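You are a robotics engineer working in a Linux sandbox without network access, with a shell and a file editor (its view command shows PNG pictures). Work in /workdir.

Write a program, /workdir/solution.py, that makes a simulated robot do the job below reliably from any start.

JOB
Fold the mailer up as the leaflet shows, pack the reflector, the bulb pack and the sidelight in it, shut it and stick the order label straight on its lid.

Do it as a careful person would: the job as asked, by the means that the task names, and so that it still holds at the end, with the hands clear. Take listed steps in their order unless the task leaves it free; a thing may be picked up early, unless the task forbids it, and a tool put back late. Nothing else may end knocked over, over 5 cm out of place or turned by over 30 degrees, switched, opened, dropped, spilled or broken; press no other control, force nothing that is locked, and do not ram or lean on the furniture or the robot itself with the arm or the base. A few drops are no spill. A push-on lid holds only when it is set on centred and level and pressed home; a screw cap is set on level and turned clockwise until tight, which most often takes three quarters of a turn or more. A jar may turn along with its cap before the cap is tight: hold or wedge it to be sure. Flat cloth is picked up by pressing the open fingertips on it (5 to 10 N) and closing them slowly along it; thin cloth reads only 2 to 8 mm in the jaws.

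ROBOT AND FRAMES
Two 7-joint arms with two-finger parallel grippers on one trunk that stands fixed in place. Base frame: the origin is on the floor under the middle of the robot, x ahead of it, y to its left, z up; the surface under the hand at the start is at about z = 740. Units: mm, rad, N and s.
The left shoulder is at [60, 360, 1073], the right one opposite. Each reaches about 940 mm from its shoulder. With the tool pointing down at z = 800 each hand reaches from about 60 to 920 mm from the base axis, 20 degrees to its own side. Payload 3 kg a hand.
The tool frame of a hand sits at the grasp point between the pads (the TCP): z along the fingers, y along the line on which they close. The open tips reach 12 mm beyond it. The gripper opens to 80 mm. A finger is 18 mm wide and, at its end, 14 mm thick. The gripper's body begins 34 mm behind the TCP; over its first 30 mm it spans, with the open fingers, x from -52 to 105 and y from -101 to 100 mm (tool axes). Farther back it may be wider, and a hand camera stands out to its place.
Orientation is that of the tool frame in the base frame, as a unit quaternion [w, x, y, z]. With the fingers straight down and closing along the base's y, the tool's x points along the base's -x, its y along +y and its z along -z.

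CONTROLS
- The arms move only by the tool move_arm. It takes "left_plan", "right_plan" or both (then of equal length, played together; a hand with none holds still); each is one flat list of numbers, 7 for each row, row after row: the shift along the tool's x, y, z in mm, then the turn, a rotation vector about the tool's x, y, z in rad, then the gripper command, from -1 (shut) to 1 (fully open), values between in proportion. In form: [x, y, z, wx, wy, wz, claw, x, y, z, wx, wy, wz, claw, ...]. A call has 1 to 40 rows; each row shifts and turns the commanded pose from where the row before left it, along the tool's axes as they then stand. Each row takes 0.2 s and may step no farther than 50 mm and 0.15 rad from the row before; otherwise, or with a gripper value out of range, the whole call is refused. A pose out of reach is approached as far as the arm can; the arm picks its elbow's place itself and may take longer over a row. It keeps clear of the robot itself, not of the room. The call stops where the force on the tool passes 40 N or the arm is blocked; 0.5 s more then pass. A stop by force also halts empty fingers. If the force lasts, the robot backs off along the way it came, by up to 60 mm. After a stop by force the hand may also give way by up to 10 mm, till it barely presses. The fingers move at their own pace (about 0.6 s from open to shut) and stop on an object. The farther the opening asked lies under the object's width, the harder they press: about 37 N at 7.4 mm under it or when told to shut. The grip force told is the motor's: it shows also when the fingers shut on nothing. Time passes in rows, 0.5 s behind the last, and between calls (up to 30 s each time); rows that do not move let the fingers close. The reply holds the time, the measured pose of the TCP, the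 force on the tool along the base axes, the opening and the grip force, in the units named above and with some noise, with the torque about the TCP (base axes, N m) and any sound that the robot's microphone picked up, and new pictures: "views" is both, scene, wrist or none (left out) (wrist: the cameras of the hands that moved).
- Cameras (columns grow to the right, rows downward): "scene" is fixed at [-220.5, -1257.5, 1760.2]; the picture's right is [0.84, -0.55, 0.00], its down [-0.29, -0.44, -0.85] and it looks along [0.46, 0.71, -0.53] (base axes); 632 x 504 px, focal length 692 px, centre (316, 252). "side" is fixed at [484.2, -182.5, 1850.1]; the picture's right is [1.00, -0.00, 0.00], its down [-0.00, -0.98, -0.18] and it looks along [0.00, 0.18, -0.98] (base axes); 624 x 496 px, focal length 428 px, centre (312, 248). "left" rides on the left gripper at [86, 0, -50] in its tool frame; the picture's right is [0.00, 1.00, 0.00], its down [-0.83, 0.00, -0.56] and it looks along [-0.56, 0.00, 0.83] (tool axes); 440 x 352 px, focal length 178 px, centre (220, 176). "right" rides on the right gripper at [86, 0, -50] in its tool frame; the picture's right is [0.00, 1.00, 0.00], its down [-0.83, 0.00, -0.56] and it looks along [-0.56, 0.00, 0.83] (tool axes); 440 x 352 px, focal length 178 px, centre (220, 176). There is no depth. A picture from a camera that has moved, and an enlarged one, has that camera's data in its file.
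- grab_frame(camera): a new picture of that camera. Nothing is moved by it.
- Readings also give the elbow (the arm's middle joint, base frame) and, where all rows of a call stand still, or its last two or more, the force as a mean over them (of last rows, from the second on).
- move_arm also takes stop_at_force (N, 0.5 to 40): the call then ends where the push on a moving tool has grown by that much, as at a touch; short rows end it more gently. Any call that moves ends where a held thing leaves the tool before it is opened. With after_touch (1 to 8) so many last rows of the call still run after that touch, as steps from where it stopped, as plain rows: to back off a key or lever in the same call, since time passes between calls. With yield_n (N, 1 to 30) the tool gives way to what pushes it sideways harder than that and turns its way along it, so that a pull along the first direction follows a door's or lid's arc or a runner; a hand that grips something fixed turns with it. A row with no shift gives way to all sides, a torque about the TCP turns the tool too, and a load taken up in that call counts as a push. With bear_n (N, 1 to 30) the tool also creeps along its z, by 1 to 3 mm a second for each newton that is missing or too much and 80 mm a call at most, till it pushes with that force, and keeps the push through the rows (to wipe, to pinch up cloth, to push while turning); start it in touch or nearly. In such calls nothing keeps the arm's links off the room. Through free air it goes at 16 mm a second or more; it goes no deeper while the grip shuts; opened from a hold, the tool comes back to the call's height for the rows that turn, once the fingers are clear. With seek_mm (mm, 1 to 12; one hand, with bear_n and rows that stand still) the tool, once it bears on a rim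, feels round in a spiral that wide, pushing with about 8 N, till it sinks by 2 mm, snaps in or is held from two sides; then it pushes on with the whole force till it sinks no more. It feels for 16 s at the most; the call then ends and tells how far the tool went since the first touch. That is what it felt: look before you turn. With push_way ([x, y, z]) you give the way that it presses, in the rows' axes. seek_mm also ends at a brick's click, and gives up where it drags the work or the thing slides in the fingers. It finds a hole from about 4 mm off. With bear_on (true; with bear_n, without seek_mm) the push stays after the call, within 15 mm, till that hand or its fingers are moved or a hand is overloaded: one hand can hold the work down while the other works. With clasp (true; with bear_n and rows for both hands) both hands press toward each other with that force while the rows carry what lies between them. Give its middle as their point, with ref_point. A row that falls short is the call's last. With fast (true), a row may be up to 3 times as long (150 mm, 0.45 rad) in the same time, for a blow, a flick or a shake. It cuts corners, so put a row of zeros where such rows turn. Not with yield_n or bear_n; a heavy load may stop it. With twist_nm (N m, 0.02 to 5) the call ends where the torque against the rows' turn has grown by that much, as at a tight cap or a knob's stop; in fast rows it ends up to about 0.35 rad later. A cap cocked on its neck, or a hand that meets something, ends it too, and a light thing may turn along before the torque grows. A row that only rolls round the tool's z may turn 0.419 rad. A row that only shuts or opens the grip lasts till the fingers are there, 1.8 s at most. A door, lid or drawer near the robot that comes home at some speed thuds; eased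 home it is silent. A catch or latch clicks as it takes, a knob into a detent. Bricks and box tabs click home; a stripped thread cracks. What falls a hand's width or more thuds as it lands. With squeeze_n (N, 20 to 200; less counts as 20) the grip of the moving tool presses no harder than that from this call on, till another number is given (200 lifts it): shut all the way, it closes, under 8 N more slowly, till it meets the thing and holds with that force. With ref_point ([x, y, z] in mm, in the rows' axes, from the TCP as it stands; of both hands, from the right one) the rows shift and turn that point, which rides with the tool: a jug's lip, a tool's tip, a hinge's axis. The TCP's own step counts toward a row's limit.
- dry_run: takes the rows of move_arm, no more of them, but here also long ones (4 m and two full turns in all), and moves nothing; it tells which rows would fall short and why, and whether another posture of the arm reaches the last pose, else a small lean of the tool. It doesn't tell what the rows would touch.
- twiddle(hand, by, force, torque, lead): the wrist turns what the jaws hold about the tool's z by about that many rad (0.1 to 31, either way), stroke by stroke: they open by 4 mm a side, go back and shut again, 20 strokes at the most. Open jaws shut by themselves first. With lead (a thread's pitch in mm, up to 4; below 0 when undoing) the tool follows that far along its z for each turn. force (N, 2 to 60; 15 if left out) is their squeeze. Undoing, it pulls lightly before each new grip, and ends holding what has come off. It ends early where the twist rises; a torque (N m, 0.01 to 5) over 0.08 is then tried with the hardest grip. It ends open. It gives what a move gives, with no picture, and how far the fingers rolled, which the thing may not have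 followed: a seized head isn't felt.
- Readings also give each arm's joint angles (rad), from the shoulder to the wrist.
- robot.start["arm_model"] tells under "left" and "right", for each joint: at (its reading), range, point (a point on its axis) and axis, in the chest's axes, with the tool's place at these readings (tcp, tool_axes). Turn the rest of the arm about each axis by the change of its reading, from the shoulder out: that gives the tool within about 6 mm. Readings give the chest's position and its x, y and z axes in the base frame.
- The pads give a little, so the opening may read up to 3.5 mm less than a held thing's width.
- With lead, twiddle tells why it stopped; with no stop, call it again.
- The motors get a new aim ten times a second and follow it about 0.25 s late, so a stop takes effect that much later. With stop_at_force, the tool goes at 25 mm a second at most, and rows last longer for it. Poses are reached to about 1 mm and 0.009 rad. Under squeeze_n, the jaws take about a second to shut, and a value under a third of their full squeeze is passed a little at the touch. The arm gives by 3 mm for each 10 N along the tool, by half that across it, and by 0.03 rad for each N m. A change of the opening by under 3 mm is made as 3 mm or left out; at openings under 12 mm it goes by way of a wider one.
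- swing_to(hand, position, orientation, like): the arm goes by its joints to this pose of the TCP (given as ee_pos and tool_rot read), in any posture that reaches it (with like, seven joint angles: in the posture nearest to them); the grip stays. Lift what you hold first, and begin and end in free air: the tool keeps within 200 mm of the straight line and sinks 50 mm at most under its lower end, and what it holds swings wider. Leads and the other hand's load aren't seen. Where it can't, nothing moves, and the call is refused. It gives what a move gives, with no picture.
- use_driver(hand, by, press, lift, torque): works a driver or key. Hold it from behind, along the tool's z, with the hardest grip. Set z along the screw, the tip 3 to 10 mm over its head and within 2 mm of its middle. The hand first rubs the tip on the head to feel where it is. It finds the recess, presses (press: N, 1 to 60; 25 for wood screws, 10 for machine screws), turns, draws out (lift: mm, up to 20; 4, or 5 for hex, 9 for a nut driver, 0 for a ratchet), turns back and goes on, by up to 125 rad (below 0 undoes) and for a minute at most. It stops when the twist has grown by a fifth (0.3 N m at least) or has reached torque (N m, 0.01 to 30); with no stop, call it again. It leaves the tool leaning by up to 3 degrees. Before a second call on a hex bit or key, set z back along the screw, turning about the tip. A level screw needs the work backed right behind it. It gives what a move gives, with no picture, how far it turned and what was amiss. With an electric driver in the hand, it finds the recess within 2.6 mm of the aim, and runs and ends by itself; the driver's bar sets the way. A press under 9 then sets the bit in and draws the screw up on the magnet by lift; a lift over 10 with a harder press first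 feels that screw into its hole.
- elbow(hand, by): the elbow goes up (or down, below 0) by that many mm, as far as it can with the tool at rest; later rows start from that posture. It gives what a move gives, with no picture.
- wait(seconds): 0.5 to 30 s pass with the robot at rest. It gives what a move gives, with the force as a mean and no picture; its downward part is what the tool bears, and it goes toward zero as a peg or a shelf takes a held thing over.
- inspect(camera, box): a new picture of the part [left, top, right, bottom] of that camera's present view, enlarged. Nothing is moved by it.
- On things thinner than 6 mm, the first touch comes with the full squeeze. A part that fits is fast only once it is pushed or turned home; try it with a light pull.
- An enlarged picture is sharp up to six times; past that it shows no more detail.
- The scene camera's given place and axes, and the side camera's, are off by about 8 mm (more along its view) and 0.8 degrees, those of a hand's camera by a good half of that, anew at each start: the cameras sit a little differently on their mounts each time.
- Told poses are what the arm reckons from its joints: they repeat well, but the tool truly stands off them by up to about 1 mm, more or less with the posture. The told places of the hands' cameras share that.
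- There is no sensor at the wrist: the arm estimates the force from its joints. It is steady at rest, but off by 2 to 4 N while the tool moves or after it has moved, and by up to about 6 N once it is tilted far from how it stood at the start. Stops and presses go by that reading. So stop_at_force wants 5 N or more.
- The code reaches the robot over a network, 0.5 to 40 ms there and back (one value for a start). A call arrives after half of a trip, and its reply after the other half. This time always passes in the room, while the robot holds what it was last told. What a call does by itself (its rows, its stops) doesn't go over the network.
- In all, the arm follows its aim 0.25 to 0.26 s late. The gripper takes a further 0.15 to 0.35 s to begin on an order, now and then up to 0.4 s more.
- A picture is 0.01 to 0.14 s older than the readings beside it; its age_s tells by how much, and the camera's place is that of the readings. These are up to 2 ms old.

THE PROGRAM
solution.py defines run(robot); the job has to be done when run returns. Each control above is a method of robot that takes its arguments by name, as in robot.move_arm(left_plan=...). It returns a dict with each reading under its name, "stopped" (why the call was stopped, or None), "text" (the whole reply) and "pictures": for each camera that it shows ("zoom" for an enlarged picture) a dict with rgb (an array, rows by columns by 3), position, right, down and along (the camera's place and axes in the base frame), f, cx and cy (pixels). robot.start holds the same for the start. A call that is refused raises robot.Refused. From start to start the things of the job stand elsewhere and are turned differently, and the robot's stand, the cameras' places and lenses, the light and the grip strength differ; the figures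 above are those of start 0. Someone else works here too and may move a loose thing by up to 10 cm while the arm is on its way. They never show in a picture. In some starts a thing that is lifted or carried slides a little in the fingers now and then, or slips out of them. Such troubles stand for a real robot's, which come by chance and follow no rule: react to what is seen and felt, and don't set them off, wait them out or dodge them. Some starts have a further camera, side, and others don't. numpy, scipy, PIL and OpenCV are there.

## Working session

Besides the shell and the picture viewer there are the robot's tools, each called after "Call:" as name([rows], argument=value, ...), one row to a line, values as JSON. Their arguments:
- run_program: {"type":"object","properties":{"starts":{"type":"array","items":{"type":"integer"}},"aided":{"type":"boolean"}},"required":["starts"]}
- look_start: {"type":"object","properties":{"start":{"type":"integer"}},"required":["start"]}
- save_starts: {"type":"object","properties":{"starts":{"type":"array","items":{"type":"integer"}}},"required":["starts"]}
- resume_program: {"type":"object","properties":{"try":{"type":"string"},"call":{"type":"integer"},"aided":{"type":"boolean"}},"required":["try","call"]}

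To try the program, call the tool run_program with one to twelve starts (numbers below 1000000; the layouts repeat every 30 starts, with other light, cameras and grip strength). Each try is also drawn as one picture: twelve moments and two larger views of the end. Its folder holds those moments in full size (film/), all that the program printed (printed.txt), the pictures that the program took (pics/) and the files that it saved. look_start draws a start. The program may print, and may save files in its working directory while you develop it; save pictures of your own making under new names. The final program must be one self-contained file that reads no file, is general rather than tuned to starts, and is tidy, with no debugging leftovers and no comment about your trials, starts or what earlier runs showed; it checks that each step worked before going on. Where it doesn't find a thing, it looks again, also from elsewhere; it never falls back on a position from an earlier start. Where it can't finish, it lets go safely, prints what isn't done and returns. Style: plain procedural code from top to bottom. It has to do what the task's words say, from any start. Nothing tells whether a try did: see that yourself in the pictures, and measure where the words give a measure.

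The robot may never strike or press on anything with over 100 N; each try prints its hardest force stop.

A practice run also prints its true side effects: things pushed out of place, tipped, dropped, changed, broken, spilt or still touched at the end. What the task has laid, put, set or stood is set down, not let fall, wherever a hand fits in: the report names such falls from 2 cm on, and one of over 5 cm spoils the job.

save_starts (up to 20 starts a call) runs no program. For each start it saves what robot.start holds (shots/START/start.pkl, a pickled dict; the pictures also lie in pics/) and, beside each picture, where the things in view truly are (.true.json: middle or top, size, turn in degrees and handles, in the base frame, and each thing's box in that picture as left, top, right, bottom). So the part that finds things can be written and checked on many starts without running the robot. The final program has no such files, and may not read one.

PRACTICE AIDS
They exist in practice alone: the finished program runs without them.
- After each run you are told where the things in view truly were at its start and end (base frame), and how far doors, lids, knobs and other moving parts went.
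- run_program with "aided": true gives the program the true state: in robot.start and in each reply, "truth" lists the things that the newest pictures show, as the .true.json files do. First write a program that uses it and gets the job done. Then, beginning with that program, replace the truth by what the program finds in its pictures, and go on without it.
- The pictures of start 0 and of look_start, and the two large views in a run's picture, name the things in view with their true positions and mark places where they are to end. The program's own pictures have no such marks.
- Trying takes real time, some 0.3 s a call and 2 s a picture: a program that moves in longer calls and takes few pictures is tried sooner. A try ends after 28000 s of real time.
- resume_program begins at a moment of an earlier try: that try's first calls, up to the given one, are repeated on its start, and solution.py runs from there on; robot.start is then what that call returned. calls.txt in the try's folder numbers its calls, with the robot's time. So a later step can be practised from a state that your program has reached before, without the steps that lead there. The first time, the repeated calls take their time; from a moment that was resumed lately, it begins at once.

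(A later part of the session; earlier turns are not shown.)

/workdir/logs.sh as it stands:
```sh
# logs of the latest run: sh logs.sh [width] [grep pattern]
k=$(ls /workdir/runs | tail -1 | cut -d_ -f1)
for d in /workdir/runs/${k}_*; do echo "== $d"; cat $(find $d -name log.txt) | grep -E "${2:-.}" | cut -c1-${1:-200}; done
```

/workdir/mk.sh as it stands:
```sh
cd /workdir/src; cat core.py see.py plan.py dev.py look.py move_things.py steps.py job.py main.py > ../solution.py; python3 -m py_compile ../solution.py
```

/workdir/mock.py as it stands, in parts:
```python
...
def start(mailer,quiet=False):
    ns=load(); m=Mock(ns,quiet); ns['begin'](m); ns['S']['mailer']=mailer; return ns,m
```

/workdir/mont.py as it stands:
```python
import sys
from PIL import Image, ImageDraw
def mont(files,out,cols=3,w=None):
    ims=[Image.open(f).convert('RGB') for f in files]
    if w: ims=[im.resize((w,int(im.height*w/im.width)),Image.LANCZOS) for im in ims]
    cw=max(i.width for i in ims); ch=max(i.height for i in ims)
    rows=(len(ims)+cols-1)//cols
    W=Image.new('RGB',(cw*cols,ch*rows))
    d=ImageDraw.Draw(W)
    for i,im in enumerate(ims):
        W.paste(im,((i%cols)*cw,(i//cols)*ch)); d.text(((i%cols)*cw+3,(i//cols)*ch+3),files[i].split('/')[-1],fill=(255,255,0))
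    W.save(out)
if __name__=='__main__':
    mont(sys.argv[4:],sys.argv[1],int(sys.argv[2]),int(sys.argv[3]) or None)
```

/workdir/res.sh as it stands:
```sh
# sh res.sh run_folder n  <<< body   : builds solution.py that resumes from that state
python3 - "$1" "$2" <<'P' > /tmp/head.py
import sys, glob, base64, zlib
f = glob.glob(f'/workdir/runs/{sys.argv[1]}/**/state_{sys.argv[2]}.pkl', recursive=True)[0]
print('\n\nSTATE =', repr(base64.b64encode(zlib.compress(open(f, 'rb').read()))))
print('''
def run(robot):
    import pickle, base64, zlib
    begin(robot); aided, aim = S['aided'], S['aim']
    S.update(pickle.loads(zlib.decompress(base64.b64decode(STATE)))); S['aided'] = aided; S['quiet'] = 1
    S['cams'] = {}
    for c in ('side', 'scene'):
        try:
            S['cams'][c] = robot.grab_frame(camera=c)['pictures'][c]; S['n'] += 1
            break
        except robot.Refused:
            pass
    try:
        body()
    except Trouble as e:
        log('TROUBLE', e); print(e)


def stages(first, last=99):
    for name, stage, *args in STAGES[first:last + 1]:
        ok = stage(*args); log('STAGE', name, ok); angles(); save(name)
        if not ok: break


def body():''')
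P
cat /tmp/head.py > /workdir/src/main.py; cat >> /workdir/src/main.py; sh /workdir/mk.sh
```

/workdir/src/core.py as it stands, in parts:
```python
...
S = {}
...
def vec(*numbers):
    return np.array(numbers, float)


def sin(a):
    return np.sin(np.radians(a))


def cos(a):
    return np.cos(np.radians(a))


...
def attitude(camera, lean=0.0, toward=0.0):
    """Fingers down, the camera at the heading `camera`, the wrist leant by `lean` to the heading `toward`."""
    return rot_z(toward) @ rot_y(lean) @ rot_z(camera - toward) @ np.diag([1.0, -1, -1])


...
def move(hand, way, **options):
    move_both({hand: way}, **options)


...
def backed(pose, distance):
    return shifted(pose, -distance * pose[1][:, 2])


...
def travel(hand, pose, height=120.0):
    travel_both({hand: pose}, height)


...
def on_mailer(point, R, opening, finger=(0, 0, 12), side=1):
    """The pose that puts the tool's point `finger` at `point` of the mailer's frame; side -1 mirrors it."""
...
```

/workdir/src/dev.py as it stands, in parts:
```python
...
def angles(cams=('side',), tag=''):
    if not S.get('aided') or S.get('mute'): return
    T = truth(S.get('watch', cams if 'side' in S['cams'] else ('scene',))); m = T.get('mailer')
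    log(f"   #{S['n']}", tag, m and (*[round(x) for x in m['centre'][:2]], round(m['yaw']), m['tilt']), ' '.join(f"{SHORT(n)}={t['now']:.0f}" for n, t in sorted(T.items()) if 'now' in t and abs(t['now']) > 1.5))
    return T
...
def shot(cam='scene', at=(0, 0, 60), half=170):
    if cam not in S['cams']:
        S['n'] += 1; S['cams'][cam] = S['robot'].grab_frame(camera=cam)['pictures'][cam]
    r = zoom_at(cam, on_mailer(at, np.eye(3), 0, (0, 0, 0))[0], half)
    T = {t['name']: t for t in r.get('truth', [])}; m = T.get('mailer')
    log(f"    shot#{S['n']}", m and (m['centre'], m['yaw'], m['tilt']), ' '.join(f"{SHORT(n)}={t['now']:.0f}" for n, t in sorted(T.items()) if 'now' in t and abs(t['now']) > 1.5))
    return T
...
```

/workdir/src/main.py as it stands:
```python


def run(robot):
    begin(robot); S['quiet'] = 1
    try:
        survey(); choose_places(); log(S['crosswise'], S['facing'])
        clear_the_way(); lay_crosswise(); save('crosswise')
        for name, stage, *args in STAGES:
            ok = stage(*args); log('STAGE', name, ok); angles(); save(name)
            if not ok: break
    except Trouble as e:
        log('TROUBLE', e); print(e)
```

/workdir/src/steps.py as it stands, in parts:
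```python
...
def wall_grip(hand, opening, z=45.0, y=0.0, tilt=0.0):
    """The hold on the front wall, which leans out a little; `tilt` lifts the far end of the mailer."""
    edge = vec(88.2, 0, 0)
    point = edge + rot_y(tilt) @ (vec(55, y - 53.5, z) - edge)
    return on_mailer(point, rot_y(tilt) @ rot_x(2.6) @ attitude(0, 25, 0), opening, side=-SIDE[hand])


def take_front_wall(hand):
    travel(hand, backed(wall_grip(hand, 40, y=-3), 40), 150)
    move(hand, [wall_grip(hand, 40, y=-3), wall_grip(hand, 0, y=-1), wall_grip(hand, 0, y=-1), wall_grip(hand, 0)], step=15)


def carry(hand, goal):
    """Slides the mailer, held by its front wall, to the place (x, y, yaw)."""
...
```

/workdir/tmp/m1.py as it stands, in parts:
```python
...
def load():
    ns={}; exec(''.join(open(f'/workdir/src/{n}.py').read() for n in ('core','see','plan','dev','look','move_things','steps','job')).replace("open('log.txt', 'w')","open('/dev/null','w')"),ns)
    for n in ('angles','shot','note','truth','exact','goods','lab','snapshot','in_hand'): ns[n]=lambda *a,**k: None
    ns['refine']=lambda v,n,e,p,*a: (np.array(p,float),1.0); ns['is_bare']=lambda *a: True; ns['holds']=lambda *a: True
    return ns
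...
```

```bash
cd /workdir && for d in runs/0[1-3]*; do f=$d/log.txt; [ -f $f ] && grep -H "fe=1[0-9][0-9]" $f | head -2 | cut -c1-200; done; grep -n "def fold_front_ear" -A22 runs/036_start14/solution.py; grep -n "def wall_grip" -A8 runs/036_start14/solution.py
```

```text
runs/026_start14/log.txt:     ([478.0, 0.0, 742.0], -90.0, 0) fw=90 lfe=153 rfe=-9
runs/032_start14/log.txt:     ([480.0, 0.0, 742.0], -90.0, 0) bw=68 fw=87 lbe=83 lfe=91 rfe=158
332:def fold_front_ear(hand):
333-    side = -SIDE[hand]
334-
335-    def at(a, z=26.0):
336-        off = 1.5 + 9 * abs(cos(a)) + 6.75 * abs(sin(a))
337-        point = (85 + 30 * cos(a) + off * sin(a), -51.5 + 30 * sin(a) - off * cos(a), z)
338-        R = attitude(270)
339-        return on_mailer(point, R, 80, vec(0, 46.75 * np.sign(R[:, 1] @ vec(-1, 0, 0)), 12), side)
340-
341-    travel(hand, at(-35, 80), 130)
342-    move(hand, [at(-35)] + [at(a) for a in range(-25, 156, 10)], step=20)
343-    angles()  # DEV
344-    order('wait', seconds=8)
345-    move(hand, [at(140), at(125), at(110), at(95), at(95, 90)], step=20)
346-    angles()  # DEV
347-
348-
349-def fold_back_ear(hand, behind):
350-    side = -SIDE[hand]
351-    table = [(-10, 1, 36, -8, 124, 72 + behind, 36), (15, -8, 38, -3, 127, 56 + behind / 2, 38), (40, -16, 41, 2, 119, 39, 41),
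352-             (65, -50, 40, -13, 108, 30, 41), (90, -83, 40, -29, 92, 29, 41), (125, -100, 46, -31, 72, 26, 42), (158, -98, 37, -32, 57, 36, 38)]
353-    way = [on_mailer(row[4:], leant(*row[1:4]), 63, (0, -38.25, 12), side) for row in along(table, 5)]
354-    travel(hand, shifted(way[0], (0, SIDE[hand] * 70, 10), 80), 200)
309:def wall_grip(hand, opening, z=45.0, y=0.0, tilt=0.0):
310-    """The hold on the front wall, which leans out a little; `tilt` lifts the far end of the mailer."""
311-    edge = vec(88.2, 0, 0)
312-    point = edge + rot_y(tilt) @ (vec(55, y - 53.5, z) - edge)
313-    return on_mailer(point, rot_y(tilt) @ rot_x(2.6) @ attitude(0, 25, 0), opening, side=-SIDE[hand])
314-
315-
316-def take_front_wall(hand):
317-    travel(hand, backed(wall_grip(hand, 40, y=-3), 40), 150)
```

```bash
cd /workdir && sh res.sh 059_start5 134 <<'E'
    S['quiet'] = 0
    take_front_wall('left'); angles()
    carry('left', S['facing']); angles()
    hand = 'right'; side = 1
    def at(a, z=26.0):
        off = 1.5 + 9 * abs(cos(a)) + 6.75 * abs(sin(a))
        point = (85 + 30 * cos(a) + off * sin(a), -51.5 + 30 * sin(a) - off * cos(a), z)
        R = attitude(270)
        return on_mailer(point, R, 80, vec(0, 46.75 * np.sign(R[:, 1] @ vec(-1, 0, 0)), 12), side)
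    travel(hand, at(-35, 80), 130)
    move(hand, [at(-35)] + [at(a) for a in range(-25, 66, 10)], step=20); angles()
    for a in (85, 95, 105, 115, 125, 140):
        move(hand, [at(a)]); angles()
        if a == 115: shot('scene', (70, -30, 20), 70); shot('right', (70, -30, 10), 60)
E
```

```text
(no output)
```

Call:
resume_program(try="059_start5", call=134, aided=true)

```text
start 5: the program ran to its end; ended at 280 s after 25 calls; force stops 0; side effects: sp mailer front is still touched; sp mailer right front ear is still touched; picture: runs/060_start5/film.png
truly, at the start (base frame, mm): mailer middle [736.0, -32.0, 741.0], turned 77.0 degrees; reflector middle [559.0, 216.0, 748.0], turned -66.0 degrees; mailer inside top [732.0, -31.0, 743.0], turned 77.0 degrees; bulb pack middle [654.0, 229.0, 748.0], turned -29.0 degrees; sidelight middle [648.0, 339.0, 748.0], turned -18.0 degrees; order label middle [519.0, -300.0, 816.0], turned -99.0 degrees; label feeder middle [573.0, -308.0, 777.0], turned -99.0 degrees; mailer left back ear middle [632.0, -119.0, 741.0], turned to 0.0 degrees (shut 90.0, open 0.0); mailer left lid wing middle [553.0, -93.0, 741.0], turned to 0.0 degrees (shut 90.0, open 0.0); mailer left inner wall middle [694.0, -216.0, 741.0], turned to -0.0 degrees (shut 90.0, open 0.0); mailer left wall top middle [701.0, -183.0, 741.0], turned to -0.0 degrees (shut 90.0, open 0.0); mailer left outer wall middle [709.0, -149.0, 741.0], turned to -0.0 degrees (shut 90.0, open 0.0); mailer lid middle [576.0, 5.0, 741.0], turned to -0.0 degrees (shut 90.0, open 0.0); mailer back wall middle [655.0, -13.0, 741.0], turned to -0.0 degrees (shut 90.0, open 0.0); mailer left front ear middle [791.0, -155.0, 741.0], turned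 to -0.0 degrees (shut 90.0, open 0.0); mailer tuck flap middle [500.0, 22.0, 741.0], turned to -0.0 degrees (shut 90.0, open 0.0)
truly, at the end (base frame, mm): mailer middle [563.0, 149.0, 741.0], turned -89.0 degrees; reflector middle [554.0, 555.0, 748.0], turned 0.0 degrees; mailer inside top [567.0, 149.0, 743.0], turned -89.0 degrees; bulb pack middle [643.0, 495.0, 748.0], turned 0.0 degrees; sidelight middle [792.0, 390.0, 748.0], turned -1.0 degrees; order label middle [519.0, -300.0, 816.0], turned -99.0 degrees; mailer right outer wall middle [564.0, 29.0, 742.0], turned to 0.0 degrees (shut 90.0, open 0.0); mailer left front ear middle [506.0, 256.0, 771.0], turned to -8.2 degrees (shut 90.0, open 0.0); mailer right front ear middle [523.0, 83.0, 772.0], turned to 147.0 degrees (shut 90.0, open 0.0); mailer right wall top middle [565.0, -6.0, 742.0], turned to 0.3 degrees (shut 90.0, open 0.0); mailer front wall middle [510.0, 149.0, 773.0], turned to 87.0 degrees (shut 90.0, open 0.0); mailer right inner wall middle [565.0, -39.0, 742.0], turned to 0.2 degrees (shut 90.0, open 0.0); mailer right back ear middle [625.0, 42.0, 770.0], turned to -0.9 degrees (shut 90.0, open 0.0); mailer left outer wall middle [562.0, 269.0, 742.0], turned to 0.5 degrees (shut 90.0, open 0.0); mailer left wall top middle [562.0, 304.0, 742.0], turned to -0.2 degrees (shut 90.0, open 0.0); mailer left back ear middle [623.0, 257.0, 770.0], turned to -0.9 degrees (shut 90.0, open 0.0)
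truly, parts that move: mailer left back ear turns from 90 (shut) to 0 (open) degrees: 0 at the start, -5.9 to 1.3 on the way, -0.9 at the end; mailer left lid wing turns from 90 (shut) to 0 (open) degrees: 0 at the start, 0 to 0.1 on the way, 0.1 at the end; mailer left inner wall turns from 90 (shut) to 0 (open) degrees: -0 at the start, -0 to 6.5 on the way, 0.2 at the end; mailer left wall top turns from 90 (shut) to 0 (open) degrees: -0 at the start, -0.3 to 6.1 on the way, -0.2 at the end; mailer left outer wall turns from 90 (shut) to 0 (open) degrees: -0 at the start, -0.9 to 0.7 on the way, 0.5 at the end; mailer lid turns from 90 (shut) to 0 (open) degrees: -0 at the start, -0 to 10.5 on the way, 0.9 at the end; mailer back wall turns from 90 (shut) to 0 (open) degrees: -0 at the start, -0 to 138.7 on the way, 74.6 at the end; mailer left front ear turns from 90 (shut) to 0 (open) degrees: -0 at the start, -20.3 to 0.1 on the way, -8.2 at the end
```

```bash
cd /workdir && sh logs.sh 150; ls runs/060_start5/pics | tail
```

```text
== /workdir/runs/060_start5
#136 t262 l p -71 -58 81 e -0.5 -0.2 0.7 F -2 2 3 w40 
    drift#136 l [-0.5 -0.1  0.7] [ 2.  0. -1.]
#137 t264 l p -54 -53 45 e -0.6 -0.6 0.5 F -2 1 1 w3 
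   #138  (663, 49, -3, 0) bw=79 fw=87 lfe=-8 rfe=-8
#139 t270 l p -56 -53 45 e 1.1 -0.8 -1.7 F -3 -2 8 w3 
   #140  (563, 147, -90, 0) bw=75 fw=87 lfe=-8 rfe=-8
#141 t272 r p 149 -80 80 e 0.2 0.9 0.1 F 0 -0 -0 w80 
    drift#141 r [ 0.9 -0.2  0.1] [-2. -2. -0.]
#142 t275 r p 156 -30 25 e -1.4 1.1 0.8 F 2 -3 -1 w79 
   #143  (571, 153, -84, 0) fw=86 lfe=-8 rfe=64
#144 t276 r p 147 -24 24 e -3.3 1.3 1.6 F 7 -3 -0 w78 
   #145  (569, 155, -84, 0) fw=87 lfe=-8 rfe=88
#146 t277 r p 137 -21 26 e 0.8 0.6 0.5 F 2 1 -1 w79 
   #147  (563, 150, -89, 0) fw=87 lfe=-8 rfe=118
#148 t278 r p 135 -21 25 e -0.7 0.9 0.6 F 2 1 -1 w80 
   #149  (563, 149, -89, 0) fw=87 lfe=-8 rfe=124
#150 t279 r p 129 -20 26 e 0.3 0.2 -0.3 F 2 1 -1 w80 
   #151  (563, 149, -89, 0) fw=87 lfe=-8 rfe=129
    shot#153 ([563.0, 149.0, 741.0], -89.0, 0) fw=87 lfe=-8 rfe=129
    shot#155 ([563.0, 149.0, 741.0], -89.0, 0) fw=87 lfe=-8 rfe=129
#156 t280 r p 125 -21 26 e -0.5 0.8 0.4 F 1 1 -0 w80 
   #157  (563, 149, -89, 0) fw=87 lfe=-8 rfe=136
#158 t280 r p 117 -23 26 e 0.2 0.7 -0.2 F -0 0 -0 w80 
   #159  (563, 149, -89, 0) fw=87 lfe=-8 rfe=147
184_zoom.json
184_zoom.png
185_right.json
185_right.png
186_zoom.json
186_zoom.png
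188_side.json
188_side.png
190_side.json
190_side.png
```

```bash
cd /workdir && grep -n " w[0-9] " runs/036_start14/log.txt | head -3 | cut -c1-120; sh res.sh 059_start14 103 <<'E'
    S['quiet'] = 0
    hand = 'left'
    travel(hand, backed(wall_grip(hand, 40, y=-3), 40), 150); angles(); shot('scene', (0, -30, 40), 170)
    move(hand, [wall_grip(hand, 40, y=-3)], step=15); angles(); shot('scene', (-50, -50, 40), 90); shot('left', (-50, -50, 40), 60)
    move(hand, [wall_grip(hand, 0, y=-1), wall_grip(hand, 0, y=-1), wall_grip(hand, 0)], step=15); angles(); shot('scene', (-50, -50, 40), 90)
E
```

```text
2:#128 t290 r p 202 -8 11 e 0.2 0.4 -0.1 F -0 -0 0 w0 
3:#129 t292 r p 197 -8 39 e -0.2 -0.5 -0.1 F -0 -0 -0 w0 
4:#129 t292 l p -56 -53 45 e 0.8 -0.2 -1.9 F -2 1 6 w3 
```

Call:
resume_program(try="059_start14", call=103, aided=true)

```text
start 14: the program ran to its end; ended at 211 s after 13 calls; force stops 0; side effects: sp mailer lid is still touched; sp mailer left dust is still touched; picture: runs/061_start14/film.png
truly, at the start (base frame, mm): mailer middle [422.0, -136.0, 741.0], turned 14.0 degrees; reflector middle [491.0, 263.0, 748.0], turned -117.0 degrees; mailer inside top [421.0, -132.0, 743.0], turned 14.0 degrees; bulb pack middle [568.0, 80.0, 748.0], turned 176.0 degrees; sidelight middle [398.0, 197.0, 748.0], turned -158.0 degrees; order label middle [354.0, -568.0, 816.0], turned -75.0 degrees; mailer front wall middle [441.0, -216.0, 741.0], turned to 0.0 degrees (shut 90.0, open 0.0); mailer left front ear middle [337.0, -241.0, 741.0], turned to -0.0 degrees (shut 90.0, open 0.0); mailer right front ear middle [545.0, -190.0, 741.0], turned to -0.0 degrees (shut 90.0, open 0.0); mailer left outer wall middle [305.0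, -165.0, 741.0], turned to -0.0 degrees (shut 90.0, open 0.0); label feeder middle [406.0, -554.0, 777.0], turned -75.0 degrees; mailer left wall top middle [271.0, -173.0, 741.0], turned to -0.0 degrees (shut 90.0, open 0.0); mailer right outer wall middle [538.0, -108.0, 741.0], turned to -0.0 degrees (shut 90.0, open 0.0); mailer left inner wall middle [238.0, -181.0, 741.0], turned to -0.0 degrees (shut 90.0, open 0.0); mailer right wall top middle [572.0, -99.0, 741.0], turned to -0.0 degrees (shut 90.0, open 0.0); mailer back wall middle [402.0, -55.0, 741.0], turned to -0.0 degrees (shut 90.0, open 0.0)
truly, at the end (base frame, mm): mailer middle [475.0, -51.0, 781.0], turned -9.0 degrees; reflector middle [576.0, 285.0, 748.0], turned 0.0 degrees; mailer inside top [476.0, -50.0, 785.0], turned -9.0 degrees; bulb pack middle [696.0, 210.0, 748.0], turned 180.0 degrees; sidelight middle [359.0, 264.0, 748.0], turned 153.0 degrees; order label middle [354.0, -568.0, 816.0], turned -75.0 degrees; mailer left lid wing middle [365.0, -106.0, 782.0], turned to 9.8 degrees (shut 90.0, open 0.0); mailer left front ear middle [360.0, -93.0, 756.0], turned to -4.7 degrees (shut 90.0, open 0.0); mailer lid middle [464.0, -124.0, 785.0], turned to 12.6 degrees (shut 90.0, open 0.0); mailer left back ear middle [370.0, -32.0, 819.0], turned to -13.5 degrees (shut 90.0, open 0.0); mailer left outer wall middle [357.0, -34.0, 783.0], turned to 4.6 degrees (shut 90.0, open 0.0); mailer front wall middle [466.0, -110.0, 758.0], turned to 81.0 degrees (shut 90.0, open 0.0); mailer left wall top middle [322.0, -31.0, 785.0], turned to -0.4 degrees (shut 90.0, open 0.0); mailer back wall middle [476.0, -49.0, 814.0], turned to 143.1 degrees (shut 90.0, open 0.0); mailer tuck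 flap middle [452.0, -193.0, 753.0], turned to -2.7 degrees (shut 90.0, open 0.0); mailer left inner wall middle [288.0, -27.0, 787.0], turned to 0.4 degrees (shut 90.0, open 0.0)
truly, parts that move: mailer front wall turns from 90 (shut) to 0 (open) degrees: 0 at the start, 0 to 144.3 on the way, 81 at the end; mailer left front ear turns from 90 (shut) to 0 (open) degrees: -0 at the start, -21.7 to -0 on the way, -4.7 at the end; mailer right front ear turns from 90 (shut) to 0 (open) degrees: -0 at the start, -21.7 to 0.1 on the way, -8.8 at the end; mailer left outer wall turns from 90 (shut) to 0 (open) degrees: -0 at the start, -0 to 5.4 on the way, 4.6 at the end; mailer left wall top turns from 90 (shut) to 0 (open) degrees: -0 at the start, -0.4 to 5.6 on the way, -0.4 at the end; mailer right outer wall turns from 90 (shut) to 0 (open) degrees: -0 at the start, -0 to -0 on the way, 0 at the end; mailer left inner wall turns from 90 (shut) to 0 (open) degrees: -0 at the start, -0 to 6.1 on the way, 0.4 at the end; mailer right wall top turns from 90 (shut) to 0 (open) degrees: -0 at the start, -0 to 0.5 on the way, 0.5 at the end
```

```bash
cd /workdir && sh logs.sh 150; python3 mont.py /tmp/m.png 2 520 $(ls runs/061*/pics/*zoom.png | tail -4)
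```

```text
== /workdir/runs/061_start14
#105 t209 l p -73 -59 82 e 0.8 1.0 -1.1 F -1 -1 5 w40 
    drift#105 l [ 0.9  1.  -1.1] [ 3.  2. -2.]
   #106  (452, -64, -8, 1) bw=136 fw=85 lbe=-2 lfe=-9 l=25 tf=24
    shot#108 ([452.0, -64.0, 742.0], -8.0, 1) bw=136 fw=85 lbe=-2 lfe=-9 l=25 tf=24
#109 t210 l p -63 -64 57 e 8.4 8.0 -11.9 F -15 -10 30 w39 
   #110  (471, -47, -11, 34) bw=141 fw=83 lbe=-7 lfe=-6 llw=10 low=5 l=16 tf=24
    shot#111 ([471.0, -47.0, 770.0], -11.0, 34) bw=141 fw=83 lbe=-7 lfe=-6 llw=10 low=5 l=16 tf=24
    shot#113 ([471.0, -47.0, 770.0], -11.0, 34) bw=141 fw=83 lbe=-8 lfe=-6 llw=10 low=5 l=16 tf=24
#114 t211 l p -57 -57 50 e 2.3 3.1 -5.0 F -5 -4 13 w0 
   #115  (475, -51, -9, 50) bw=143 fw=81 lbe=-13 lfe=-5 llw=10 low=5 l=13 tf=-3
    shot#116 ([475.0, -51.0, 781.0], -9.0, 50) bw=143 fw=81 lbe=-13 lfe=-5 llw=10 low=5 l=13 tf=-3
```

View /tmp/m.png

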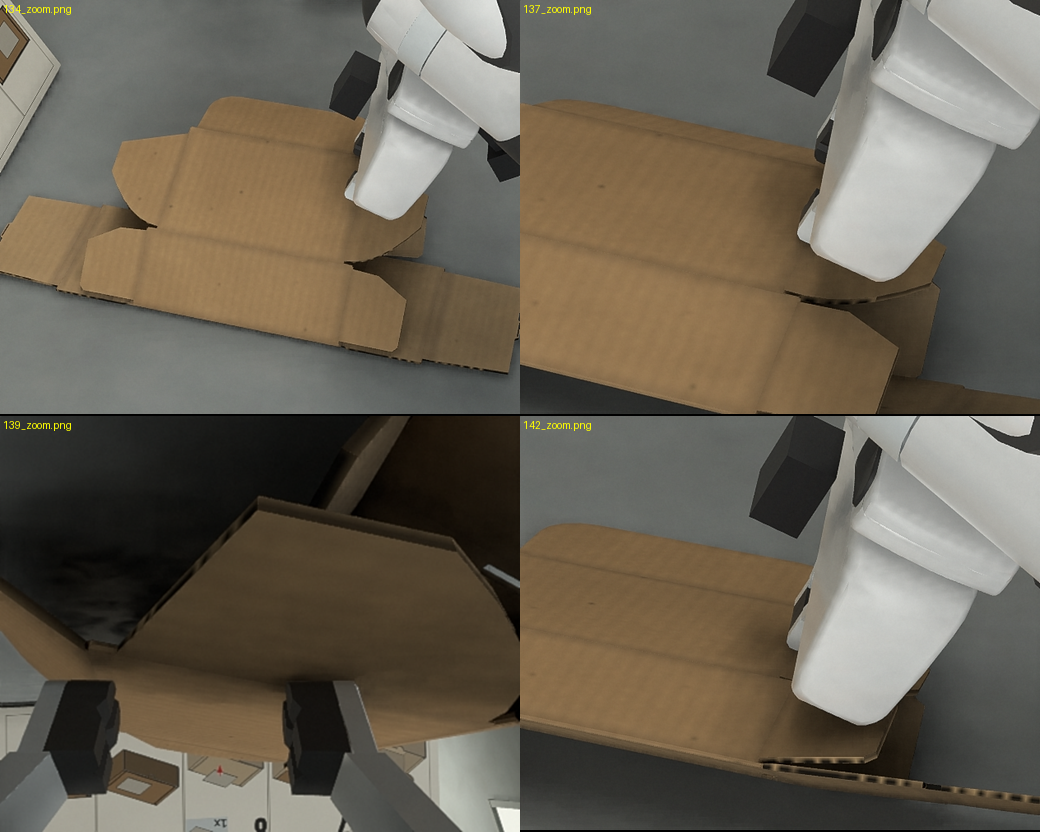

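```bash
cd /workdir && cat geo.py; cat tmp/m1.py
```

```text
# offline geometry: hand boxes, mailer panels, arm kinematics
import numpy as np, pickle, cv2
from scipy.spatial.transform import Rotation as Rot
rad=np.radians
V=lambda *a: np.array(a,float)
def Rv(v): return Rot.from_rotvec(v).as_matrix()
def Rz(a): c,s=np.cos(rad(a)),np.sin(rad(a)); return np.array([[c,-s,0],[s,c,0],[0,0,1]])
def Ry(a): c,s=np.cos(rad(a)),np.sin(rad(a)); return np.array([[c,0,s],[0,1,0],[-s,0,c]])
def Rx(a): c,s=np.cos(rad(a)),np.sin(rad(a)); return np.array([[1,0,0],[0,c,-s],[0,s,c]])
def orient(az,lean=0,toward=0): return Rz(toward)@Ry(lean)@Rz(az-toward)@np.diag([1.,-1,-1])
def orient2(az,lx,ly): return orient(az,np.hypot(lx,ly),np.degrees(np.arctan2(ly,lx)))
I3=np.eye(3)
def bx(x,y,z,R=I3): return (V(np.mean(x),np.mean(y),np.mean(z)),V(np.ptp(x),np.ptp(y),np.ptp(z))/2,R)
def hand_boxes(g):
    B={}
    for s,n in((1,'p'),(-1,'m')):
        B['tip'+n]=bx((-9,9),(s*g/2,s*(g/2+13.5)),(-5.5,12))
        B['mid'+n]=bx((-9,9),(s*g/2,s*(g/2+17)),(-12,-5.5))
        B['mid2'+n]=bx((-9.5,9.5),(s*g/2,s*(g/2+21)),(-19,-12))
        B['up'+n]=bx((-10,10),(s*g/2,s*(g/2+24)),(-34,-19))
    B['b1']=bx((-19,19),(-100,100),(-48,-34)); B['b2']=bx((-23,23),(-100,100),(-70,-48)); B['b3']=bx((-27,27),(-100,100),(-108,-70))
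    B['black']=bx((-52,-30),(-22,22),(-82,-45))
    B['cam']=(V(90,0,-64),V(13,13,13),Ry(-34)); B['brk']=(V(52,0,-80),V(28,8,5),Ry(-22))
    B['l7a']=bx((-44,44),(-25,25),(-215,-108)); B['l7b']=bx((-25,25),(-44,44),(-215,-108)); B['l7c']=(V(0,0,-161),V(36,36,53),I3)
    return B
CORN=np.array([[i,j,k] for i in(-1,1) for j in(-1,1) for k in(-1,1)],float)
def hand_dist(P,p,R,g,skip=()):
    Q=(P-p)@R; out={}
    for n,(c,h,Rb) in hand_boxes(g).items():
        if n in skip: continue
        d=np.abs((Q-c)@Rb)-h
        out[n]=float((np.linalg.norm(np.maximum(d,0),axis=1)+np.minimum(d.max(1),0)).min())
    return out
def hand_corners(p,R,g): return {n:(c+(CORN*h)@Rb.T)@R.T+p for n,(c,h,Rb) in hand_boxes(g).items()}
def hand_points(p,R,g,step=12):
    out=[]
    for n,(c,h,Rb) in hand_boxes(g).items():
        G=np.stack(np.meshgrid(*[np.linspace(-1,1,max(2,int(2*x/step)+1)) for x in h]),-1).reshape(-1,3)
        G=G[np.abs(G).max(1)>.999]; out.append((c+(G*h)@Rb.T)@R.T+p)
    return np.vstack(out)
def mir(P): return [(-x,y) for x,y in P]
EARF=[(85,-54),(131,-54),(131,-96),(108,-110),(85,-112)]; EARB=[(x,-y) for x,y in EARF]
WING=[(77.2,116),(97,120),(110,131),(122,145),(131,159),(131,187),(77.2,205)]
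def rc(x0,x1,y0,y1): return [(x0,y0),(x1,y0),(x1,y1),(x0,y1)]
# name: (parent, outline, hinge point, hinge axis)
PAN={'base':(None,rc(-88.2,88.2,-51.5,51.5),None,None),
 'front':('base',rc(-85,85,-114.5,-51.5),(0,-51.5),(-1,0)),'back':('base',rc(-85,85,51.5,114.5),(0,51.5),(1,0)),
 'lid':('back',rc(-77.2,77.2,114.5,214.2),(0,114.5),(1,0)),
 'flap':('lid',[(-72,214.2),(72,214.2),(72,250),(66,264),(52,270),(-52,270),(-66,264),(-72,250)],(0,214.2),(1,0))}
for s,n,f in((1,'R',lambda P:P),(-1,'L',mir)):
    PAN['ef'+n]=('front',f(EARF),(85*s,0),(0,-s)); PAN['eb'+n]=('back',f(EARB),(85*s,0),(0,-s)); PAN['w'+n]=('lid',f(WING),(77.2*s,0),(0,-s))
    PAN['o'+n]=('base',f(rc(88.2,151.2,-52.5,52.5)),(88.2*s,0),(0,-s)); PAN['t'+n]=('o'+n,f(rc(151.2,158,-50,50)),(151.2*s,0),(0,-s)); PAN['i'+n]=('t'+n,f(rc(158,218,-48.5,48.5)),(158*s,0),(0,-s))
def fill(poly,step=6):
    poly=np.array(poly,np.float32); pts=[]
    for a,b in zip(poly,np.roll(poly,1,0)): pts+=list(np.linspace(a,b,int(np.linalg.norm(a-b)/3)+2))
    for x in np.arange(poly[:,0].min(),poly[:,0].max(),step):
        for y in np.arange(poly[:,1].min(),poly[:,1].max(),step):
            if cv2.pointPolygonTest(poly,(float(x),float(y)),False)>0: pts.append((x,y))
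    pts=np.array(pts,float); return np.c_[pts,np.full(len(pts),1.5)]
FILL={n:fill(v[1],9) for n,v in PAN.items()}
def frames(A):
    F={}
    for n,(par,_,pt,ax) in PAN.items():
        if par is None: F[n]=(I3,np.zeros(3)); continue
        R=Rv(V(*ax,0)*rad(A.get(n,0))); h=V(*pt,1.5); Rp,tp=F[par]
        F[n]=(Rp@R,Rp@(h-R@h)+tp)
    return F
def points(A,names=None):
    F=frames(A); return {n:FILL[n]@F[n][0].T+F[n][1] for n in (names or PAN)}
def outlines(A):
    F=frames(A); return {n:np.c_[np.array(v[1],float),np.full(len(v[1]),1.5)]@F[n][0].T+F[n][1] for n,v in PAN.items()}
def report(A,p,R,g,lim=12):
    out=[]
    for n,P in points(A).items():
        d=hand_dist(P,p,R,g); k=min(d,key=d.get)
        if d[k]-1.5<lim: out.append((round(d[k]-1.5,1),n,k))
    z={n:c[:,2].min() for n,c in hand_corners(p,R,g).items()}; k=min(z,key=z.get)
    if z[k]<lim: out.append((round(z[k],1),'table',k))
    return sorted(out)
def draw(scenes,fn,view=(-60,25),size=420,scale=0.85):
    ims=[]
    for A,hands in scenes:
        im=np.full((size,size,3),255,np.uint8); az,el=view
        d=-V(np.cos(rad(el))*np.cos(rad(az)),np.cos(rad(el))*np.sin(rad(az)),np.sin(rad(el))); r=np.cross(d,V(0,0,1)); r/=np.linalg.norm(r); dn=np.cross(d,r)
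        pr=lambda P:np.int32(np.c_[(P-V(0,0,70))@r,(P-V(0,0,70))@dn]*scale+size/2)
        for n,P in outlines(A).items(): cv2.polylines(im,[pr(P)],True,(30,90,160),1,cv2.LINE_AA)
        for (p,R,g),col in zip(hands,((200,0,0),(0,140,0))):
            for n,C in hand_corners(p,R,g).items(): cv2.polylines(im,[cv2.convexHull(pr(C))],True,col,1,cv2.LINE_AA)
        ims.append(im)
    while len(ims)%4: ims.append(np.full((size,size,3),255,np.uint8))
    cv2.imwrite(fn,np.vstack([np.hstack(ims[i:i+4]) for i in range(0,len(ims),4)]))
# left arm (mirror poses for the right one)
AM=pickle.load(open('/workdir/shots/0/start.pkl','rb'))['arm_model']['left']
Q0=np.array(AM['at']); LIM=np.array(AM['range']); PT=np.array(AM['point'])+V(0,0,1073); AX=np.array(AM['axis']); AX/=np.linalg.norm(AX,axis=1)[:,None]
T0=np.array(AM['tcp'])+V(0,0,1073); R0=np.array(AM['tool_axes']).T
def fk(q):
    R=I3; t=np.zeros(3); P=[]; A=[]
    for i in range(7):
        P.append(R@PT[i]+t); A.append(R@AX[i]); Ri=Rv(AX[i]*(q[i]-Q0[i])); t=R@(PT[i]-Ri@PT[i])+t; R=R@Ri
    return R@T0+t,R@R0,np.array(P),np.array(A)
def ik(p,R,q=None,it=60):
    q=(Q0 if q is None else q).copy(); mid=LIM.mean(1); rng=np.ptp(LIM,axis=1)/2
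    for _ in range(it):
        pp,RR,P,A=fk(q); e=np.r_[(p-pp)/300,Rot.from_matrix(R@RR.T).as_rotvec()]
        J=np.vstack([np.cross(A,pp-P).T/300,A.T]); Jp=J.T@np.linalg.inv(J@J.T+1e-4*np.eye(6))
        u=(q-mid)/rng; dq=Jp@e+(np.eye(7)-Jp@J)@(-0.5*u**7-0.05*(q-Q0)*V(0,0,1,0,0,0,0))
        q=np.clip(q+dq*min(1,.4/np.abs(dq).max()),LIM[:,0],LIM[:,1])
    pp,RR,P,A=fk(q)
    return q,np.linalg.norm(p-pp)+300*np.linalg.norm(Rot.from_matrix(R@RR.T).as_rotvec()),P
MY=np.diag([1.,-1,1])
def margin(q): m=np.minimum(q-LIM[:,0],LIM[:,1]-q); return int(np.degrees(m.min())),int(m.argmin())+1
import sys; sys.path.insert(0,'/workdir')
import mock, numpy as np, geo
from geo import V
def load():
    ns={}; exec(''.join(open(f'/workdir/src/{n}.py').read() for n in ('core','see','plan','dev','look','move_things','steps','job')).replace("open('log.txt', 'w')","open('/dev/null','w')"),ns)
    for n in ('angles','shot','note','truth','exact','goods','lab','snapshot','in_hand'): ns[n]=lambda *a,**k: None
    ns['refine']=lambda v,n,e,p,*a: (np.array(p,float),1.0); ns['is_bare']=lambda *a: True; ns['holds']=lambda *a: True
    return ns
mock.load=load
B=V(*map(float,sys.argv[1:3]),0); A=V(*map(float,sys.argv[3:5]),-90); Lb=V(*map(float,sys.argv[5:8]))
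ns,m=mock.start(B,True); S=ns['S']; S.update(crosswise=B,facing=A,label=Lb,goods={g:V(480+90*i,A[1]+370,0) for i,g in enumerate(ns['GOODS'])})
for name,stage,*args in ns['STAGES']:
    print('--',name); stage(*args)
print(m.t)
```

```bash
cd /workdir && cat mock.py
```

```text
# runs step code against a kinematic mock; prints table / hand-hand / arm-arm clearance and joint margins per call
import geo, numpy as np, sys, pickle, inspect
from geo import V, Rv, MY
from scipy.spatial.transform import Rotation as Rot
def load():
    ns={}; exec(''.join(open(f'/workdir/src/{n}.py').read() for n in ('core','see','plan','dev','steps')).replace("open('log.txt', 'w')","open('/dev/null','w')"),ns)
    for n in ('angles','shot','note','truth','exact'): ns[n]=lambda *a,**k: None
    return ns
def seg(a,b,n=8): return np.linspace(a,b,n)
class Mock:
    def __init__(s,ns,quiet=False):
        s.ns=ns; s.P={h:[V(470,400*k,1030),geo.orient(180),80.] for h,k in(('left',1),('right',-1))}; s.q={h:None for h in s.P}; s.t=0; s.trace=[]; s.quiet=quiet; s.worst={}
        s.start=s.reading(); s.A=None
    def reading(s):
        r={'stopped':None,'text':'','t':s.t}
        for h,(p,R,g) in s.P.items():
            q=Rot.from_matrix(R).as_quat(); r[h+'_ee_pos']=list(p); r[h+'_tool_rot']=[q[3],*q[:3]]; r[h+'_width']=g; r[h+'_contact_force']=[0,0,0]
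        return r
    def arm(s,h):
        p,R,g=s.P[h]; m=MY if h=='right' else np.eye(3)
        s.q[h],e,P=geo.ik(m@p,m@R@m,s.q[h],8 if s.q[h] is not None else 40)
        pts=np.vstack([seg(P[3],P[4]),seg(P[4],P[6],3),seg(P[6],m@(p-110*R[:,2]),4)])@m
        return e,geo.margin(s.q[h]),pts
    def wait(s,seconds): s.t+=seconds; return s.reading()
    def move_arm(s,left_plan=None,right_plan=None,**k):
        plans={h:np.reshape(v,(-1,7)) for h,v in(('left',left_plan),('right',right_plan)) if v is not None}
        n=len(next(iter(plans.values()))); tab=(99,''); hh=aa=az=999; jm=(99,0); ee=0; pan=(99,)
        for i in range(n):
            for h,rows in plans.items():
                r=rows[i]; assert np.linalg.norm(r[:3])<=50 and np.linalg.norm(r[3:6])<=.15
                p,R,g=s.P[h]; s.P[h]=[p+R@r[:3],R@Rv(r[3:6]),(r[6]+1)*40]
            arms={h:s.arm(h) for h in s.P}
            for h in plans:
                z={n:c[:,2].min()-740 for n,c in geo.hand_corners(*s.P[h]).items() if not n.startswith(('tip','mid','up'))}; kk=min(z,key=z.get); tab=min(tab,(round(z[kk]),kk))
                ee=max(ee,arms[h][0]); jm=min(jm,arms[h][1]); az=min(az,arms[h][2][:11,2].min()-740-60)
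            if np.linalg.norm(s.P['left'][0]-s.P['right'][0])<420: hh=min(hh,min(geo.hand_dist(geo.hand_points(*s.P['left'],20),*s.P['right']).values()))
            aa=min(aa,np.linalg.norm(arms['left'][2][:,None]-arms['right'][2][None],axis=2).min()-115)
            s.trace.append({h:tuple(v) for h,v in s.P.items()})
        s.t+=.2*n+.5
        fr=[f for f in inspect.stack() if f.function not in('move_arm','order','move_both','move','travel','grip')][0]
        bad=tab[0]<6 or hh<22 or aa<15 or jm[0]<6 or ee>3 or az<10
        if bad or not s.quiet: print(f"{'!!' if bad else '  '}{fr.function[:16]:16} {'+'.join(h[0] for h in plans)} n{n} t{s.t:.0f} table{tab} hands {hh:.0f} arms {aa:.0f} wrist {az:.0f} joint{jm} err {ee:.0f}")
        return s.reading()
def start(mailer,quiet=False):
    ns=load(); m=Mock(ns,quiet); ns['begin'](m); ns['S']['mailer']=mailer; return ns,m
```

```bash
cd /workdir && grep -h "table \[" runs/05[4-9]*/log.txt | tr -d ' \n' | sed 's/table/ /g'; echo; sed -n '/SAVE crosswise/,$p' runs/059_start9/log.txt | cut -c1-220; grep -c . runs/059_start9/calls.txt; sed -n 78,84p runs/059_start9/calls.txt | cut -c1-400; python3 - <<'E'
import json,glob,pickle
for n in range(20):
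    s=pickle.load(open(f'shots/{n}/start.pkl','rb')); t=json.load(open(glob.glob(f'shots/{n}/pics/*scene.true.json')[0]))
    t=t if isinstance(t,list) else t.get('things',t)
    print(n, s['chest position'], [x.get('foot_top_z') for x in t if x['name']=='mailer'],end=' | ')
E
```

```text
 [0.5,0.5] [0.5] [0.6] [0.1,-0.3] [0.2,-0.2] [0.1,-0.3] [0.1,-0.4] [-0.3] [0.2] [0.4,0.5] [0.2,0.3] [0.3,0.6] [0.6]
SAVE crosswise n=75 {'folded': set(), 'mailer': [466.47, -68.55, -0.1]}
    drift#76 l [-2.4  0.1  0.6] [-3. -2. -3.]
#77 t132 l p 27 20 9 e -1.5 -0.4 -5.0 F -1 -1 14 w50 
    drift#78 r [ 0.3 -0.4 -0.7] [ 2. -0. -2.]
#79 t136 r p -50 -173 1 e -0.3 -0.1 -2.6 F -1 -1 -2 w80 stopped in row 5 (right hand): the force on the tool passed its limit at 40
#80 t137 r p -49 -173 1 e -0.5 -0.3 -2.4 F -6 -1 14 w80 
    table [0.6]
   #84  (467, -58, -3, 0) fw=7
  look#90 [467.2 -58.1  -3.1] moved [ 0.7 10.5 -3. ] 0.82
    drift#91 l [ 0.   0.1 -6.2] [-2.  2. -6.]
    drift#91 r [0.1 1.  0.3] [ 2.  2. -2.]
  bare (-60, -30, 30, 60) (-68,) (3,) 1 0.0
STAGE the front wall False
   #92  (467, -58, -3, 0) fw=8
SAVE the front wall n=92 {'folded': {'front wall'}, 'mailer': [467.21, -58.08, -3.13]}
92
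78 134.7 s move_arm
79 136.4 s move_arm
80 137.4 s move_arm
81 138.1 s move_arm
82 140.2 s move_arm
83 148.2 s move_arm
84 148.2 s grab_frame
0 [0.1, -0.1, 1073.0] [[740.0, 743.0]] | 1 [0.1, -0.1, 1073.0] [[740.0, 743.0]] | 2 [-0.0, -0.2, 1073.0] [[740.0, 743.0]] | 3 [0.1, -0.0, 1072.8] [[740.0, 743.0]] | 4 [0.1, 0.1, 1072.9] [[740.0, 743.0]] | 5 [0.1, -0.1, 1073.0] [[740.0, 743.0]] | 6 [-0.0, 0.0, 1073.0] [[740.0, 743.0]] | 7 [0.1, -0.0, 1072.9] [[740.0, 743.0]] | 8 [0.1, -0.1, 1072.9] [[740.0, 743.0]] | 9 [0.2, -0.1, 1073.1] [[740.0, 743.0]] | 10 [-0.0, -0.1, 1073.0] [[740.0, 743.0]] | 11 [-0.0, 0.1, 1073.0] [[740.0, 743.0]] | 12 [0.0, -0.1, 1073.2] [[740.0, 743.0]] | 13 [-0.0, -0.1, 1073.1] [[740.0, 743.0]] | 14 [0.2, -0.0, 1072.9] [[740.0, 743.0]] | 15 [-0.0, -0.0, 1073.1] [[740.0, 743.0]] | 16 [-0.0, 0.0, 1073.2] [[740.0, 743.0]] | 17 [-0.0, -0.0, 1073.1] [[740.0, 743.0]] | 18 [-0.0, -0.1, 1072.9] [[740.0, 743.0]] | 19 [0.0, 0.1, 1072.9] [[740.0, 743.0]] | 
```

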